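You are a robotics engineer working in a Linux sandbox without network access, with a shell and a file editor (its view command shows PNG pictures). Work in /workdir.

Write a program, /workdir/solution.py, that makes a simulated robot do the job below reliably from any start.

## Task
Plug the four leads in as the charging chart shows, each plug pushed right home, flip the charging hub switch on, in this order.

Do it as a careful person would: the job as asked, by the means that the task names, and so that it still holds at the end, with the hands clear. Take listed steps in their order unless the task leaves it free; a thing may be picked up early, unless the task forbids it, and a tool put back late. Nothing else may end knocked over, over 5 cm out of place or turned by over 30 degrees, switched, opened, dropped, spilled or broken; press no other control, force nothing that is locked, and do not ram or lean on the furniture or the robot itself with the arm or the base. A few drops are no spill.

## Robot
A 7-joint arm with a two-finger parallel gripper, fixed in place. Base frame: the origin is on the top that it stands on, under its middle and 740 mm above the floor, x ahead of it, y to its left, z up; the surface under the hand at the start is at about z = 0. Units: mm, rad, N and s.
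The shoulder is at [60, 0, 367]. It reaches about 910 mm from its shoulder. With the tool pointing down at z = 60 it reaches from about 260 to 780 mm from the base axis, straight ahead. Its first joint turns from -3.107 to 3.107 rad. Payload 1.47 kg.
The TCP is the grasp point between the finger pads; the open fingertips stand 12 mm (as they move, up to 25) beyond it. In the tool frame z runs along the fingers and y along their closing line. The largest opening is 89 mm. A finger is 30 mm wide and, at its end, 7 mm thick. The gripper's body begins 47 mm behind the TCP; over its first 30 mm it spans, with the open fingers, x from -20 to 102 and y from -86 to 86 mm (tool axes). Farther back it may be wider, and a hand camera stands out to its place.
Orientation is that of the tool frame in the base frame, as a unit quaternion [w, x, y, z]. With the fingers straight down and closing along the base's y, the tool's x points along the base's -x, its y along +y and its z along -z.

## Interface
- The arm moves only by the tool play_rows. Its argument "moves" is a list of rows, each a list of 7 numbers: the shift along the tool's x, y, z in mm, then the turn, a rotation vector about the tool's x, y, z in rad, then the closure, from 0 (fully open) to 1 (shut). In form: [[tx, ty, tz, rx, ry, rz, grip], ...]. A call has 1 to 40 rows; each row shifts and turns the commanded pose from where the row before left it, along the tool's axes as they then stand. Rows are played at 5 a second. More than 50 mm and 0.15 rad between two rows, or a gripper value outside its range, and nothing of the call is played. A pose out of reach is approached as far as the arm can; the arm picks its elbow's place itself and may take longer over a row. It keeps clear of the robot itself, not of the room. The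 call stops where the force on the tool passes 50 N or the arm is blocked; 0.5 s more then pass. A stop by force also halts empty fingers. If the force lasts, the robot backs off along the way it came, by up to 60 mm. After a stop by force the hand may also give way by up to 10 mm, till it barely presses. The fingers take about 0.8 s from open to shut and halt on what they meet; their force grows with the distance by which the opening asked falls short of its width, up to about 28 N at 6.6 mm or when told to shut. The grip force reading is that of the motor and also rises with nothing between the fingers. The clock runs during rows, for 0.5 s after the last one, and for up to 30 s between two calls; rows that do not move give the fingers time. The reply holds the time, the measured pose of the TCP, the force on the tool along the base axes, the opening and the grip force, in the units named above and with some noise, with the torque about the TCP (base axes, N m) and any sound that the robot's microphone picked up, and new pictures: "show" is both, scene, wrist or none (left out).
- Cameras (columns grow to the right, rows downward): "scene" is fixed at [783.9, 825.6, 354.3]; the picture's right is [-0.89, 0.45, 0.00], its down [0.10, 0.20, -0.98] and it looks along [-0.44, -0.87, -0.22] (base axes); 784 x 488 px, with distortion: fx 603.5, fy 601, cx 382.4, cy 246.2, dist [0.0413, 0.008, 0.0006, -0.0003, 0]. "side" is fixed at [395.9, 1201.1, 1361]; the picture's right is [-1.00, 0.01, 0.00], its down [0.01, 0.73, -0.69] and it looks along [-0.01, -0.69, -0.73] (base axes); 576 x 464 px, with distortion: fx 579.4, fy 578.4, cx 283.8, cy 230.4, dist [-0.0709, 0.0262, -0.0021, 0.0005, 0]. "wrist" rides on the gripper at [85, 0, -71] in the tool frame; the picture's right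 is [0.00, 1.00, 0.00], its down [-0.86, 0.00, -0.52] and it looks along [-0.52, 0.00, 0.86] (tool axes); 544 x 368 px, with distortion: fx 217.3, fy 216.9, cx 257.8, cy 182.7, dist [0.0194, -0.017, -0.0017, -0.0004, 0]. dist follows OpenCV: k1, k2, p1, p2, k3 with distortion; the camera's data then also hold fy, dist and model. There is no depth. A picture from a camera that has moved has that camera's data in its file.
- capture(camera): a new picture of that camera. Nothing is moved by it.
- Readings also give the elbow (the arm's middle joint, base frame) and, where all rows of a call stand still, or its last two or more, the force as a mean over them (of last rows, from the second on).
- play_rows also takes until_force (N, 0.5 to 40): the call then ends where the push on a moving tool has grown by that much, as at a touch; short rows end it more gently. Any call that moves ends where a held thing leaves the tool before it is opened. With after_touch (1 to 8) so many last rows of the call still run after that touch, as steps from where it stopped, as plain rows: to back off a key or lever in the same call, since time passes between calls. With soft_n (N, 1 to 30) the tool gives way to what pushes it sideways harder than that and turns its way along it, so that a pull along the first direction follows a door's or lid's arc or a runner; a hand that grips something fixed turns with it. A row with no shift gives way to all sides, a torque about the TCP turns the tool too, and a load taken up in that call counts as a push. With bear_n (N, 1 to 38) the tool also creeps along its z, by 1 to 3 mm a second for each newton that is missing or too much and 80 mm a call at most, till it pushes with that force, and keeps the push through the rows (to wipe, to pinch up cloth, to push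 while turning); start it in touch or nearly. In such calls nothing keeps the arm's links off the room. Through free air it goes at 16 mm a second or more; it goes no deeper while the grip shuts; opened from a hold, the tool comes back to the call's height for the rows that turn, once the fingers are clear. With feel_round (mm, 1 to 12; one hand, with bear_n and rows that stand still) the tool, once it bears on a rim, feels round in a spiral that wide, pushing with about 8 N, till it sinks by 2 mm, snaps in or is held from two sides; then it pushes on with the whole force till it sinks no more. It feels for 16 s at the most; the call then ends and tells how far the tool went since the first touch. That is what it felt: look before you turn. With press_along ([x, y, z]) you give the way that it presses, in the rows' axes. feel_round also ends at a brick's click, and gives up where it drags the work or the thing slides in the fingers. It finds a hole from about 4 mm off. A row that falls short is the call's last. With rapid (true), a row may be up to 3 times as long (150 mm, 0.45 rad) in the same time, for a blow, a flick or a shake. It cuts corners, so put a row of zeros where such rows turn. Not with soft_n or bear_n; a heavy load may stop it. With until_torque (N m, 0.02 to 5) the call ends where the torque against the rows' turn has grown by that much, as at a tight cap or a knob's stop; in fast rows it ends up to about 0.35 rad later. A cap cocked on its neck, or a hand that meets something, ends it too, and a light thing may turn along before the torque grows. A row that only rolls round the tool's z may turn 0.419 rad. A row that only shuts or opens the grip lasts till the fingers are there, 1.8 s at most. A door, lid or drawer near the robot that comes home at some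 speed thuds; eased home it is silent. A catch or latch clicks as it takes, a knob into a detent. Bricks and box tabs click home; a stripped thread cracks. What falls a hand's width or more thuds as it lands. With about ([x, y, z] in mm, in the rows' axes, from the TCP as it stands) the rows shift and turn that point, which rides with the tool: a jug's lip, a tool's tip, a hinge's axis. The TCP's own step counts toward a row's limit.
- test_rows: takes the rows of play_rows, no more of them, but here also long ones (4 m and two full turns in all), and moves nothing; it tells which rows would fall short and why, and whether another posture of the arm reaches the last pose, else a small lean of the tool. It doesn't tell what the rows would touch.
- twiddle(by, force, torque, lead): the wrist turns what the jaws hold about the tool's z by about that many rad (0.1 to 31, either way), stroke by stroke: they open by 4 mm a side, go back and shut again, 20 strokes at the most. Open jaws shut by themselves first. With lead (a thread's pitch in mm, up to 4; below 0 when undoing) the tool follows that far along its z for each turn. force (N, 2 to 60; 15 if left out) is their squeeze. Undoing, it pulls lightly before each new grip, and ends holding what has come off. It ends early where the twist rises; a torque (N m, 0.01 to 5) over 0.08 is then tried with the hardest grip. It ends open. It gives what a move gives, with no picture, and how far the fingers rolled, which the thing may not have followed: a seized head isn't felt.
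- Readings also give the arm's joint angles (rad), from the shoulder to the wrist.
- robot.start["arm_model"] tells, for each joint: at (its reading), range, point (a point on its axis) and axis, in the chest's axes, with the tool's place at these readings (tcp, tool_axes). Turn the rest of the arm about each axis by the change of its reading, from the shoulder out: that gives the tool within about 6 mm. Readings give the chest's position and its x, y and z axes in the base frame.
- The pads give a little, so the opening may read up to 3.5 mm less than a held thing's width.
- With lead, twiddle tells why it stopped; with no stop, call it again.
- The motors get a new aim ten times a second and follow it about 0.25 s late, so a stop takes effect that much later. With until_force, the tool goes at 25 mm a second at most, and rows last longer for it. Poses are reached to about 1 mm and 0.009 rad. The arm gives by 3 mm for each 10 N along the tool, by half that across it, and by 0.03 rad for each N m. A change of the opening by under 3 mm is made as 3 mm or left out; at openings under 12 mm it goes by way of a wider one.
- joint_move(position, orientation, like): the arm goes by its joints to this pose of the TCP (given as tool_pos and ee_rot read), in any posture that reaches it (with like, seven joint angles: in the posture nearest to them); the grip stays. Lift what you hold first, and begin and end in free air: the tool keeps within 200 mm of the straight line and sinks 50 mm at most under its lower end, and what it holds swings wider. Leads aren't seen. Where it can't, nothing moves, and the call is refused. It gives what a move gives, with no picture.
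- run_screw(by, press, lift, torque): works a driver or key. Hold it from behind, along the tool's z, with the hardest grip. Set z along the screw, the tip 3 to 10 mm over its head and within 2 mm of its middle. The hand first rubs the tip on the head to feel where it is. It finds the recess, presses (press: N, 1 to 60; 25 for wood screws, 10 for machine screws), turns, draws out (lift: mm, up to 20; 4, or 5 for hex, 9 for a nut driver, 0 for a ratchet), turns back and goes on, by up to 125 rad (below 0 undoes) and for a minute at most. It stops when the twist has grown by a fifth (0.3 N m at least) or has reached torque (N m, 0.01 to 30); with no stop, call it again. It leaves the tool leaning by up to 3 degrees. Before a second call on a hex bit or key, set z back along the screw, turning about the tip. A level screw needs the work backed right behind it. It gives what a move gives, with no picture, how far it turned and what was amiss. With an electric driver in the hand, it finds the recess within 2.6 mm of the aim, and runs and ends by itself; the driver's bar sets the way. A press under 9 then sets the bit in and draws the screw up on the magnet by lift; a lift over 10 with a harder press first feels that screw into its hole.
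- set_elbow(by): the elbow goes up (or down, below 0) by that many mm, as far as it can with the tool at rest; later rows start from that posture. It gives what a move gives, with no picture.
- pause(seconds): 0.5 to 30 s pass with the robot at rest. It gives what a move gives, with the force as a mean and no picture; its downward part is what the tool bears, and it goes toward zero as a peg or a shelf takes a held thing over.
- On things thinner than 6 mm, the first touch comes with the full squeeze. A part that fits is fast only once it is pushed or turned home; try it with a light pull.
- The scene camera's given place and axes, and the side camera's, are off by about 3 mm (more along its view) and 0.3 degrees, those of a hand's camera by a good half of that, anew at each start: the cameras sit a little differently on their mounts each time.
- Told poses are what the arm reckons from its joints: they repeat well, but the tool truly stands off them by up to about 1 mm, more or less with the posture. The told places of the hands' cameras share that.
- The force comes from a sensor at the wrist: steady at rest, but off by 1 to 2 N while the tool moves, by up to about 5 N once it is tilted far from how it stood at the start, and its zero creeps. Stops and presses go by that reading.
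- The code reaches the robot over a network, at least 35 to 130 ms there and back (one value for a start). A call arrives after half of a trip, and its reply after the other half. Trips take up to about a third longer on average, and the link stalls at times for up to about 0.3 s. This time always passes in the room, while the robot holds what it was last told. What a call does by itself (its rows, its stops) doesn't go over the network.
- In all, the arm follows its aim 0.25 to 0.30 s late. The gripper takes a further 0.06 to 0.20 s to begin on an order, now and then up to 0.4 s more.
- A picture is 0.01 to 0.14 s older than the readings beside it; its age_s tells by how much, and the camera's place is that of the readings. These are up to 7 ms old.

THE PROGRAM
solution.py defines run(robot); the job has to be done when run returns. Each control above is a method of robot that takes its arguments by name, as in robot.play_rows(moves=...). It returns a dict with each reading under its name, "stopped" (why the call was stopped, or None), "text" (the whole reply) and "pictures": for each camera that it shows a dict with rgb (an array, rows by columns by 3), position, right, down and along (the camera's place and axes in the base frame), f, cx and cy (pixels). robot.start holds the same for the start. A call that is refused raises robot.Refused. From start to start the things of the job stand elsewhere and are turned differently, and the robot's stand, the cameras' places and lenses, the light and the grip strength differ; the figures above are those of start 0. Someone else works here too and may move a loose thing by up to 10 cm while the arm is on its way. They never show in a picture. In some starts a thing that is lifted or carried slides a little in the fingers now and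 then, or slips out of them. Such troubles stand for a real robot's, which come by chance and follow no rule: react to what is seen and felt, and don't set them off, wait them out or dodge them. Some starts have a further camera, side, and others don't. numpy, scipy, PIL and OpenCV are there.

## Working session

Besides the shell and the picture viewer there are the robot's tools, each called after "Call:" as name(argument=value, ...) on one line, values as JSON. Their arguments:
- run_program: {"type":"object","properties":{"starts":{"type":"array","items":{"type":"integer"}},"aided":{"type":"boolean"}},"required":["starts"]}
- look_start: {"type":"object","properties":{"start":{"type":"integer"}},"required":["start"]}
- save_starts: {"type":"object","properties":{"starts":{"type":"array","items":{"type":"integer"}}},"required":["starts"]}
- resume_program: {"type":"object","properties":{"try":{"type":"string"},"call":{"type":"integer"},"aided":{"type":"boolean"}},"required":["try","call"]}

Start 0 reads:
time_s: 0.0
tool_pos: [392.9, 204.1, 361.5]
ee_rot: [0.0, -0.002, 1.0, 0.0]
force: [0.0, 0.0, 0.0]
wrist_torque: [0.0, 0.0, 0.0]
finger_gap: 88.8
grip_force: 0.1
joint angles: [1.009, -0.316, -0.41, 2.234, -0.133, 1.201, -2.478]
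elbow: [54.0, -49.0, 660.8]
chest position: [0.1, 0.0, 367.2]
chest axes: [[1.0, 0.0002, 0.0], [-0.0002, 1.0, 0.0], [0.0, 0.0, 1.0]]
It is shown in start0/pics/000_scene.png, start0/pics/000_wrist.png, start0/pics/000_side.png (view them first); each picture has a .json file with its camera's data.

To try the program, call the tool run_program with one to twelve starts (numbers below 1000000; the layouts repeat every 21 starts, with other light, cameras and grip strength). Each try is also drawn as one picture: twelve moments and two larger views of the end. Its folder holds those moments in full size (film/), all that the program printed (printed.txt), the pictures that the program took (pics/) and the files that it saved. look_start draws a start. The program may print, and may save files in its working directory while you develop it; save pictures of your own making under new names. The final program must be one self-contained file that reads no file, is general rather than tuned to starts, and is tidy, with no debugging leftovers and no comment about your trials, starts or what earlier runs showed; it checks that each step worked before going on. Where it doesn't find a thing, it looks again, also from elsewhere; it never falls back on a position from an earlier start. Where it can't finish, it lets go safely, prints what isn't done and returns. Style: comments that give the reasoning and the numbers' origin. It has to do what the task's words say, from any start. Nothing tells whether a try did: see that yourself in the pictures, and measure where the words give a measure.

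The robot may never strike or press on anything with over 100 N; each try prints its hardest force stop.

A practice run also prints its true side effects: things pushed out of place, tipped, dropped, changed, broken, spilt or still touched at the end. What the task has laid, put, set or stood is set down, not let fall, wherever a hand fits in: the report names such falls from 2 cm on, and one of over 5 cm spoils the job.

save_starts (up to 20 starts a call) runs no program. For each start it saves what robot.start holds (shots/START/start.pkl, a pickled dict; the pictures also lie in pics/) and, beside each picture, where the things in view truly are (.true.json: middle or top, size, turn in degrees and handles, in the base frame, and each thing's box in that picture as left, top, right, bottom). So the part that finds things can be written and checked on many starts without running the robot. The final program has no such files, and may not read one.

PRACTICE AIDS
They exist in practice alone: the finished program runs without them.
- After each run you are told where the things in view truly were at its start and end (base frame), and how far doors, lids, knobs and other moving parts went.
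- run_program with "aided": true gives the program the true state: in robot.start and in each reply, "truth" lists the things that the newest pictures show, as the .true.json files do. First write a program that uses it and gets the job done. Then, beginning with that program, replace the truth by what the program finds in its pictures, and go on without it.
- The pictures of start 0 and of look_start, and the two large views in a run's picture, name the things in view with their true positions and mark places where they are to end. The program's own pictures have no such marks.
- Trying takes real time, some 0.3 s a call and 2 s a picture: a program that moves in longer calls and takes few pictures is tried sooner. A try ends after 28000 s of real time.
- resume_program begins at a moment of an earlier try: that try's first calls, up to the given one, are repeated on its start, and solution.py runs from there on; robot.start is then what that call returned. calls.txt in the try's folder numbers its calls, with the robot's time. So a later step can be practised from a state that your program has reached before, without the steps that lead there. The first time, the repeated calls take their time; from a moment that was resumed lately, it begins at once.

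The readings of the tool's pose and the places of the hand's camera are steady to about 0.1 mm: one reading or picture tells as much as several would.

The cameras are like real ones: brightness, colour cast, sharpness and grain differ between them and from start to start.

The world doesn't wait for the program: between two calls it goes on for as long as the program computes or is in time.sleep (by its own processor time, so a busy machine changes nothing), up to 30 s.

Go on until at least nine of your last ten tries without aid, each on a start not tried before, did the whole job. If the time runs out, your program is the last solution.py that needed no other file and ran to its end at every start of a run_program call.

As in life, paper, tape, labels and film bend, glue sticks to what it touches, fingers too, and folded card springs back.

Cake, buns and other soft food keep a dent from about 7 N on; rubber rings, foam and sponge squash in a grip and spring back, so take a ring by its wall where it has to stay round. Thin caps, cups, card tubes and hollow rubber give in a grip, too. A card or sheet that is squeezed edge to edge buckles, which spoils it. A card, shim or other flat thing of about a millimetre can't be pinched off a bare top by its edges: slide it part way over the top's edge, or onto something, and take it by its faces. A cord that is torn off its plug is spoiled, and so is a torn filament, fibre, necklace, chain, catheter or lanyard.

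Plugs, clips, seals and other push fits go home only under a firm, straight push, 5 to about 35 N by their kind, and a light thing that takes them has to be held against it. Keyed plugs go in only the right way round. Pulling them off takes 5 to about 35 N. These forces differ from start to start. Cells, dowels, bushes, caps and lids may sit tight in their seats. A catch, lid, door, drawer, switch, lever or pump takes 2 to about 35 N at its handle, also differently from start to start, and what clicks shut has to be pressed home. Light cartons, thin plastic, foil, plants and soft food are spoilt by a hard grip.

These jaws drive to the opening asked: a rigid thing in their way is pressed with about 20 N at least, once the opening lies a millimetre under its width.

```bash
cd /workdir; ls -laR . | head -50; cat start0/pics/*.json; nproc; free -g; python3 -c "import cv2,scipy,numpy,sys;print(cv2.__version__,scipy.__version__,numpy.__version__,sys.version)"; pip list 2>/dev/null
```

```text
.:
total 16
drwxr-xr-x  4 agent agent 4096 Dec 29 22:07 .
drwxr-xr-x 22 root  root  4096 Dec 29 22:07 ..
drwxr-xr-x  2 agent agent 4096 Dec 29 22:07 pics
drwxr-xr-x  3 agent agent 4096 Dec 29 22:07 start0

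./pics:
total 8
drwxr-xr-x 2 agent agent 4096 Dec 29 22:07 .
drwxr-xr-x 4 agent agent 4096 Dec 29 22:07 ..

./start0:
total 12
drwxr-xr-x 3 agent agent 4096 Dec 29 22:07 .
drwxr-xr-x 4 agent agent 4096 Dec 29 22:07 ..
drwxr-xr-x 2 agent agent 4096 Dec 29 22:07 pics

./start0/pics:
total 1224
drwxr-xr-x 2 agent agent   4096 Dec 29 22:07 .
drwxr-xr-x 3 agent agent   4096 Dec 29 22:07 ..
-rw-r--r-- 1 agent agent    272 Jan  1  1970 000_scene.json
-rw-r--r-- 1 agent agent 494652 Jan  1  1970 000_scene.png
-rw-r--r-- 1 agent agent    272 Jan  1  1970 000_side.json
-rw-r--r-- 1 agent agent 432579 Jan  1  1970 000_side.png
-rw-r--r-- 1 agent agent    272 Jan  1  1970 000_wrist.json
-rw-r--r-- 1 agent agent 301344 Jan  1  1970 000_wrist.png
{"position": [783.9, 825.6, 354.3], "right": [-0.8926, 0.4508, 0.0], "down": [0.0994, 0.1968, -0.9754], "along": [-0.4397, -0.8706, -0.2205], "f": 603.5, "cx": 382.4, "cy": 246.2, "fy": 601.0, "dist": [0.0413, 0.008, 0.0006, -0.0003, 0], "model": "radial", "age_s": 0.108}{"position": [395.9, 1201.1, 1361.0], "right": [-1.0, 0.0075, 0.0], "down": [0.0055, 0.7259, -0.6877], "along": [-0.0052, -0.6877, -0.726], "f": 579.4, "cx": 283.8, "cy": 230.4, "fy": 578.4, "dist": [-0.0709, 0.0262, -0.0021, 0.0005, 0], "model": "radial", "age_s": 0.064}{"position": [307.9, 203.2, 431.3], "right": [-0.0029, 1.0, -0.0003], "down": [0.8556, 0.0026, 0.5176], "along": [0.5176, 0.0012, -0.8556], "f": 217.3, "cx": 257.8, "cy": 182.7, "fy": 216.9, "dist": [0.0194, -0.017, -0.0017, -0.0004, 0], "model": "radial", "age_s": 0.021}2
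               total        used        free      shared  buff/cache   available
Mem:               3           0           3           0           0           3
Swap:              0           0           0
4.12.0 1.16.1 2.3.5 3.13.15 (main, Aug  5 2026, 12:25:43) [GCC 15.3.0]
```

View /workdir/start0/pics/000_scene.png

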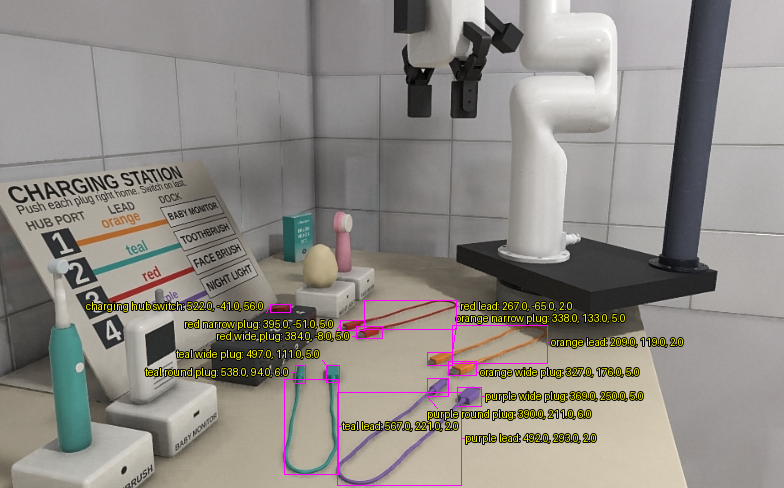

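View /workdir/start0/pics/000_wrist.png

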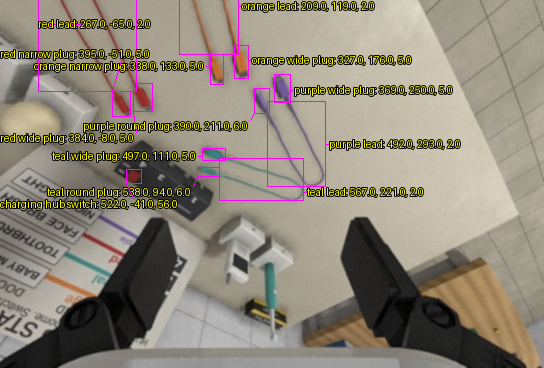

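View /workdir/start0/pics/000_side.png

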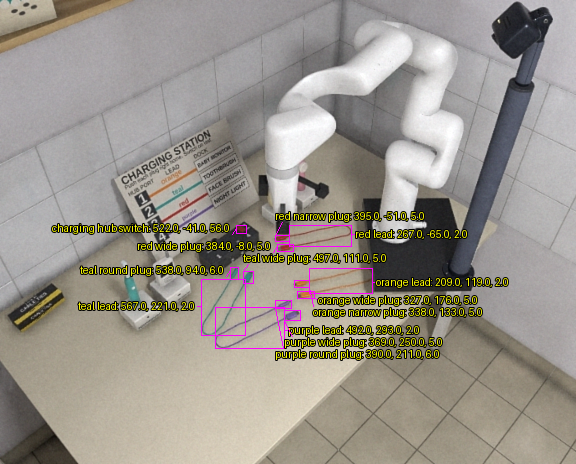

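Call:
save_starts(starts=[0,1,2,3,4,5,6,7,8,9,10,11,12,13,14,15,16,17,18,19])

```text
shots/0: start.pkl, pics/000_scene.true.json, pics/000_wrist.true.json, pics/000_side.true.json
shots/1: start.pkl, pics/000_scene.true.json, pics/000_wrist.true.json, pics/000_side.true.json
shots/2: start.pkl, pics/000_scene.true.json, pics/000_wrist.true.json, pics/000_side.true.json
shots/3: start.pkl, pics/000_scene.true.json, pics/000_wrist.true.json, pics/000_side.true.json
shots/4: start.pkl, pics/000_scene.true.json, pics/000_wrist.true.json, pics/000_side.true.json
shots/5: start.pkl, pics/000_scene.true.json, pics/000_wrist.true.json, pics/000_side.true.json
shots/6: start.pkl, pics/000_scene.true.json, pics/000_wrist.true.json, pics/000_side.true.json
shots/7: start.pkl, pics/000_scene.true.json, pics/000_wrist.true.json, pics/000_side.true.json
shots/8: start.pkl, pics/000_scene.true.json, pics/000_wrist.true.json, pics/000_side.true.json
shots/9: start.pkl, pics/000_scene.true.json, pics/000_wrist.true.json, pics/000_side.true.json
shots/10: start.pkl, pics/000_scene.true.json, pics/000_wrist.true.json, pics/000_side.true.json
shots/11: start.pkl, pics/000_scene.true.json, pics/000_wrist.true.json, pics/000_side.true.json
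shots/12: start.pkl, pics/000_scene.true.json, pics/000_wrist.true.json, pics/000_side.true.json
shots/13: start.pkl, pics/000_scene.true.json, pics/000_wrist.true.json, pics/000_side.true.json
shots/14: start.pkl, pics/000_scene.true.json, pics/000_wrist.true.json, pics/000_side.true.json
shots/15: start.pkl, pics/000_scene.true.json, pics/000_wrist.true.json, pics/000_side.true.json
shots/16: start.pkl, pics/000_scene.true.json, pics/000_wrist.true.json, pics/000_side.true.json
shots/17: start.pkl, pics/000_scene.true.json, pics/000_wrist.true.json, pics/000_side.true.json
shots/18: start.pkl, pics/000_scene.true.json, pics/000_wrist.true.json, pics/000_side.true.json
shots/19: start.pkl, pics/000_scene.true.json, pics/000_wrist.true.json, pics/000_side.true.json
```

```bash
cd /workdir; ls shots shots/0 shots/0/pics; cat shots/0/pics/*scene*.true.json; python3 -c "
import pickle
d=pickle.load(open('shots/0/start.pkl','rb'))
for k,v in d.items():
    if k=='pictures':
        for c,p in v.items(): print(c,{a:(b if a!='rgb' else b.shape) for a,b in p.items()})
    else: print(k,v)
"
```

```text
shots:
0
1
10
11
12
13
14
15
16
17
18
19
2
3
4
5
6
7
8
9

shots/0:
pics
start.pkl

shots/0/pics:
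000_scene.json
000_scene.png
000_scene.true.json
000_side.json
000_side.png
000_side.true.json
000_wrist.json
000_wrist.png
000_wrist.true.json
{"time_s": 0.0, "things": [{"name": "teal lead", "centre": [567.0, 221.0, 2.0], "corners": [[546.0, 115.0, 6.0], [617.0, 299.0, 2.0], [588.0, 309.0, 2.0], [506.0, 132.0, 5.0]], "top_z": 6.0, "box": [284, 379, 338, 474]}, {"name": "teal wide plug", "centre": [497.0, 111.0, 5.0], "size": [17.0, 10.0, 49.0], "yaw": 157.0, "tilt": 90, "foot_top_z": [0.0, 10.0], "box": [326, 365, 339, 382]}, {"name": "teal round plug", "centre": [538.0, 94.0, 6.0], "size": [11.0, 11.0, 50.0], "yaw": 157.0, "tilt": 90, "foot_top_z": [0.0, 11.0], "box": [295, 365, 305, 383]}, {"name": "orange lead", "centre": [209.0, 119.0, 2.0], "corners": [[317.0, 127.0, 5.0], [305.0, 169.0, 5.0], [119.0, 109.0, 2.0], [126.0, 79.0, 2.0]], "top_z": 5.0, "box": [452, 325, 547, 363]}, {"name": "orange wide plug", "centre": [327.0, 176.0, 5.0], "size": [17.0, 10.0, 49.0], "yaw": -74.0, "tilt": 90, "foot_top_z": [0.0, 10.0], "box": [448, 361, 476, 375]}, {"name": "orange narrow plug", "centre": [338.0, 133.0, 5.0], "size": [14.0, 9.0, 46.0], "yaw": -74.0, "tilt": 90, "foot_top_z": [0.0, 9.0], "box": [427, 352, 452, 365]}, {"name": "purple lead", "centre": [492.0, 293.0, 2.0], "corners": [[577.0, 324.0, 2.0], [563.0, 351.0, 2.0], [389.0, 261.0, 5.0], [410.0, 222.0, 6.0]], "top_z": 6.0, "box": [337, 392, 461, 485]}, {"name": "purple wide plug", "centre": [369.0, 250.0, 5.0], "size": [17.0, 10.0, 49.0], "yaw": 119.0, "tilt": 90, "foot_top_z": [0.0, 10.0], "box": [457, 387, 481, 406]}, {"name": "purple round plug", "centre": [390.0, 211.0, 6.0], "size": [11.0, 11.0, 50.0], "yaw": 119.0, "tilt": 90, "foot_top_z": [0.0, 11.0], "box": [427, 378, 448, 396]}, {"name": "red lead", "centre":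 [267.0, -65.0, 2.0], "corners": [[375.0, -57.0, 5.0], [363.0, -14.0, 5.0], [176.0, -70.0, 2.0], [185.0, -104.0, 2.0]], "top_z": 5.0, "box": [364, 300, 456, 329]}, {"name": "red wide plug", "centre": [384.0, -8.0, 5.0], "size": [17.0, 10.0, 49.0], "yaw": -74.0, "tilt": 90, "foot_top_z": [0.0, 10.0], "box": [356, 326, 382, 338]}, {"name": "red narrow plug", "centre": [395.0, -51.0, 5.0], "size": [14.0, 9.0, 46.0], "yaw": -74.0, "tilt": 90, "foot_top_z": [0.0, 9.0], "box": [340, 320, 364, 330]}, {"name": "charging hub switch", "centre": [522.0, -41.0, 56.0], "handles": [[516.0, -36.0, 60.0]], "moves": "turns", "axis": [-0.71, -0.71, 0.0], "pivot": [522.0, -41.0, 55.0], "now": -0.0, "shut_open": [0.0, 20.0], "box": [270, 304, 290, 312]}]}stopped None
text time_s: 0.0
tool_pos: [392.9, 204.1, 361.5]
ee_rot: [0.0, -0.002, 1.0, 0.0]
force: [0.0, 0.0, 0.0]
wrist_torque: [0.0, 0.0, 0.0]
finger_gap: 88.8
grip_force: 0.1
joint angles: [1.009, -0.316, -0.41, 2.234, -0.133, 1.201, -2.478]
elbow: [54.0, -49.0, 660.8]
chest position: [0.1, 0.0, 367.2]
chest axes: [[1.0, 0.0002, 0.0], [-0.0002, 1.0, 0.0], [0.0, 0.0, 1.0]]
time_s 0.0
tool_pos [392.9, 204.1, 361.5]
ee_rot [0.0, -0.002, 1.0, 0.0]
force [0.0, 0.0, 0.0]
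wrist_torque [0.0, 0.0, 0.0]
finger_gap 88.8
grip_force 0.1
joint angles [1.009, -0.316, -0.41, 2.234, -0.133, 1.201, -2.478]
elbow [54.0, -49.0, 660.8]
chest position [0.1, 0.0, 367.2]
chest axes [[1.0, 0.0002, 0.0], [-0.0002, 1.0, 0.0], [0.0, 0.0, 1.0]]
scene {'position': array([783.9, 825.6, 354.3]), 'right': array([-0.8926,  0.4508,  0.    ]), 'down': array([ 0.0994,  0.1968, -0.9754]), 'along': array([-0.4397, -0.8706, -0.2205]), 'f': 603.5, 'cx': 382.4, 'cy': 246.2, 'fy': 601.0, 'dist': array([ 0.0413,  0.008 ,  0.0006, -0.0003,  0.    ]), 'model': 'radial', 'age_s': 0.108, 'rgb': (488, 784, 3)}
wrist {'position': array([307.9, 203.2, 431.3]), 'right': array([-2.9e-03,  1.0e+00, -3.0e-04]), 'down': array([0.8556, 0.0026, 0.5176]), 'along': array([ 0.5176,  0.0012, -0.8556]), 'f': 217.3, 'cx': 257.8, 'cy': 182.7, 'fy': 216.9, 'dist': array([ 0.0194, -0.017 , -0.0017, -0.0004,  0.    ]), 'model': 'radial', 'age_s': 0.021, 'rgb': (368, 544, 3)}
side {'position': array([ 395.9, 1201.1, 1361. ]), 'right': array([-1.    ,  0.0075,  0.    ]), 'down': array([ 0.0055,  0.7259, -0.6877]), 'along': array([-0.0052, -0.6877, -0.726 ]), 'f': 579.4, 'cx': 283.8, 'cy': 230.4, 'fy': 578.4, 'dist': array([-0.0709,  0.0262, -0.0021,  0.0005,  0.    ]), 'model': 'radial', 'age_s': 0.064, 'rgb': (464, 576, 3)}
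arm_model {'at': [1.00863, -0.31538, -0.40928, 2.23455, -0.13334, 1.20026, -2.47837], 'range': [[-3.05433, 3.05433], [-2.02458, 2.05949], [-3.05433, 3.05433], [-0.05236, 3.15905], [-3.05433, 3.05433], [-1.65806, 3.10669], [-3.05433, 3.05433]], 'point': [[60.0, 0.0, 0.0], [60.0, 0.0, 0.0], [11.6, -76.9, 278.6], [53.6, -49.3, 293.5], [333.0, 157.0, 241.3], [333.0, 157.0, 241.3], [392.8, 203.9, 144.3]], 'axis': [[0.0, 0.0, 1.0], [-0.8461, 0.533, 0.0], [-0.1653, -0.2624, 0.9507], [-0.5745, 0.8091, 0.1234], [0.7333, 0.5758, -0.3617], [-0.6178, 0.7864, -0.0006], [0.0007, -0.0002, -1.0]], 'slides': [False, False, False, False, False, False, False], 'tcp': [392.9, 203.9, -5.5], 'tool_axes': [[-1.0, -0.0026, -0.0007], [-0.0026, 1.0, -0.0002], [0.0007, -0.0002, -1.0]]}
```

Call:
save_starts(starts=[20,21,22,23,24,25,26,27,28,29,30,31,32,33,34,35,36,37,38,39])

```text
shots/20: start.pkl, pics/000_scene.true.json, pics/000_wrist.true.json, pics/000_side.true.json
shots/21: start.pkl, pics/000_scene.true.json, pics/000_wrist.true.json, pics/000_side.true.json
shots/22: start.pkl, pics/000_scene.true.json, pics/000_wrist.true.json, pics/000_side.true.json
shots/23: start.pkl, pics/000_scene.true.json, pics/000_wrist.true.json, pics/000_side.true.json
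shots/24: start.pkl, pics/000_scene.true.json, pics/000_wrist.true.json, pics/000_side.true.json
shots/25: start.pkl, pics/000_scene.true.json, pics/000_wrist.true.json, pics/000_side.true.json
shots/26: start.pkl, pics/000_scene.true.json, pics/000_wrist.true.json, pics/000_side.true.json
shots/27: start.pkl, pics/000_scene.true.json, pics/000_wrist.true.json, pics/000_side.true.json
shots/28: start.pkl, pics/000_scene.true.json, pics/000_wrist.true.json, pics/000_side.true.json
shots/29: start.pkl, pics/000_scene.true.json, pics/000_wrist.true.json, pics/000_side.true.json
shots/30: start.pkl, pics/000_scene.true.json, pics/000_wrist.true.json, pics/000_side.true.json
shots/31: start.pkl, pics/000_scene.true.json, pics/000_wrist.true.json, pics/000_side.true.json
shots/32: start.pkl, pics/000_scene.true.json, pics/000_wrist.true.json, pics/000_side.true.json
shots/33: start.pkl, pics/000_scene.true.json, pics/000_wrist.true.json, pics/000_side.true.json
shots/34: start.pkl, pics/000_scene.true.json, pics/000_wrist.true.json, pics/000_side.true.json
shots/35: start.pkl, pics/000_scene.true.json, pics/000_wrist.true.json, pics/000_side.true.json
shots/36: start.pkl, pics/000_scene.true.json, pics/000_wrist.true.json, pics/000_side.true.json
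shots/37: start.pkl, pics/000_scene.true.json, pics/000_wrist.true.json, pics/000_side.true.json
shots/38: start.pkl, pics/000_scene.true.json, pics/000_wrist.true.json, pics/000_side.true.json
shots/39: start.pkl, pics/000_scene.true.json, pics/000_wrist.true.json, pics/000_side.true.json
```

```bash
cd /workdir; mkdir -p v; cat > mont.py <<'E'
import cv2,sys,numpy as np
def mont(ims,cols,w=None):
    H=max(i.shape[0] for i in ims);W=max(i.shape[1] for i in ims)
    rows=(len(ims)+cols-1)//cols
    o=np.zeros((rows*H,cols*W,3),np.uint8)
    for k,i in enumerate(ims):
        o[k//cols*H:k//cols*H+i.shape[0],k%cols*W:k%cols*W+i.shape[1]]=i
    return o
E
python3 -c "
from mont import *
for n,r in enumerate([range(0,6),range(6,12),range(12,18),range(18,20)]):
    ims=[cv2.imread(f'shots/{s}/pics/000_scene.png') for s in r]
    cv2.imwrite(f'v/scene{n}.png',mont(ims,2))
for n,r in enumerate([range(0,12),range(12,20)]):
    ims=[cv2.imread(f'shots/{s}/pics/000_wrist.png') for s in r]
    cv2.imwrite(f'v/wrist{n}.png',mont(ims,3))
"
```

```text
(no output)
```

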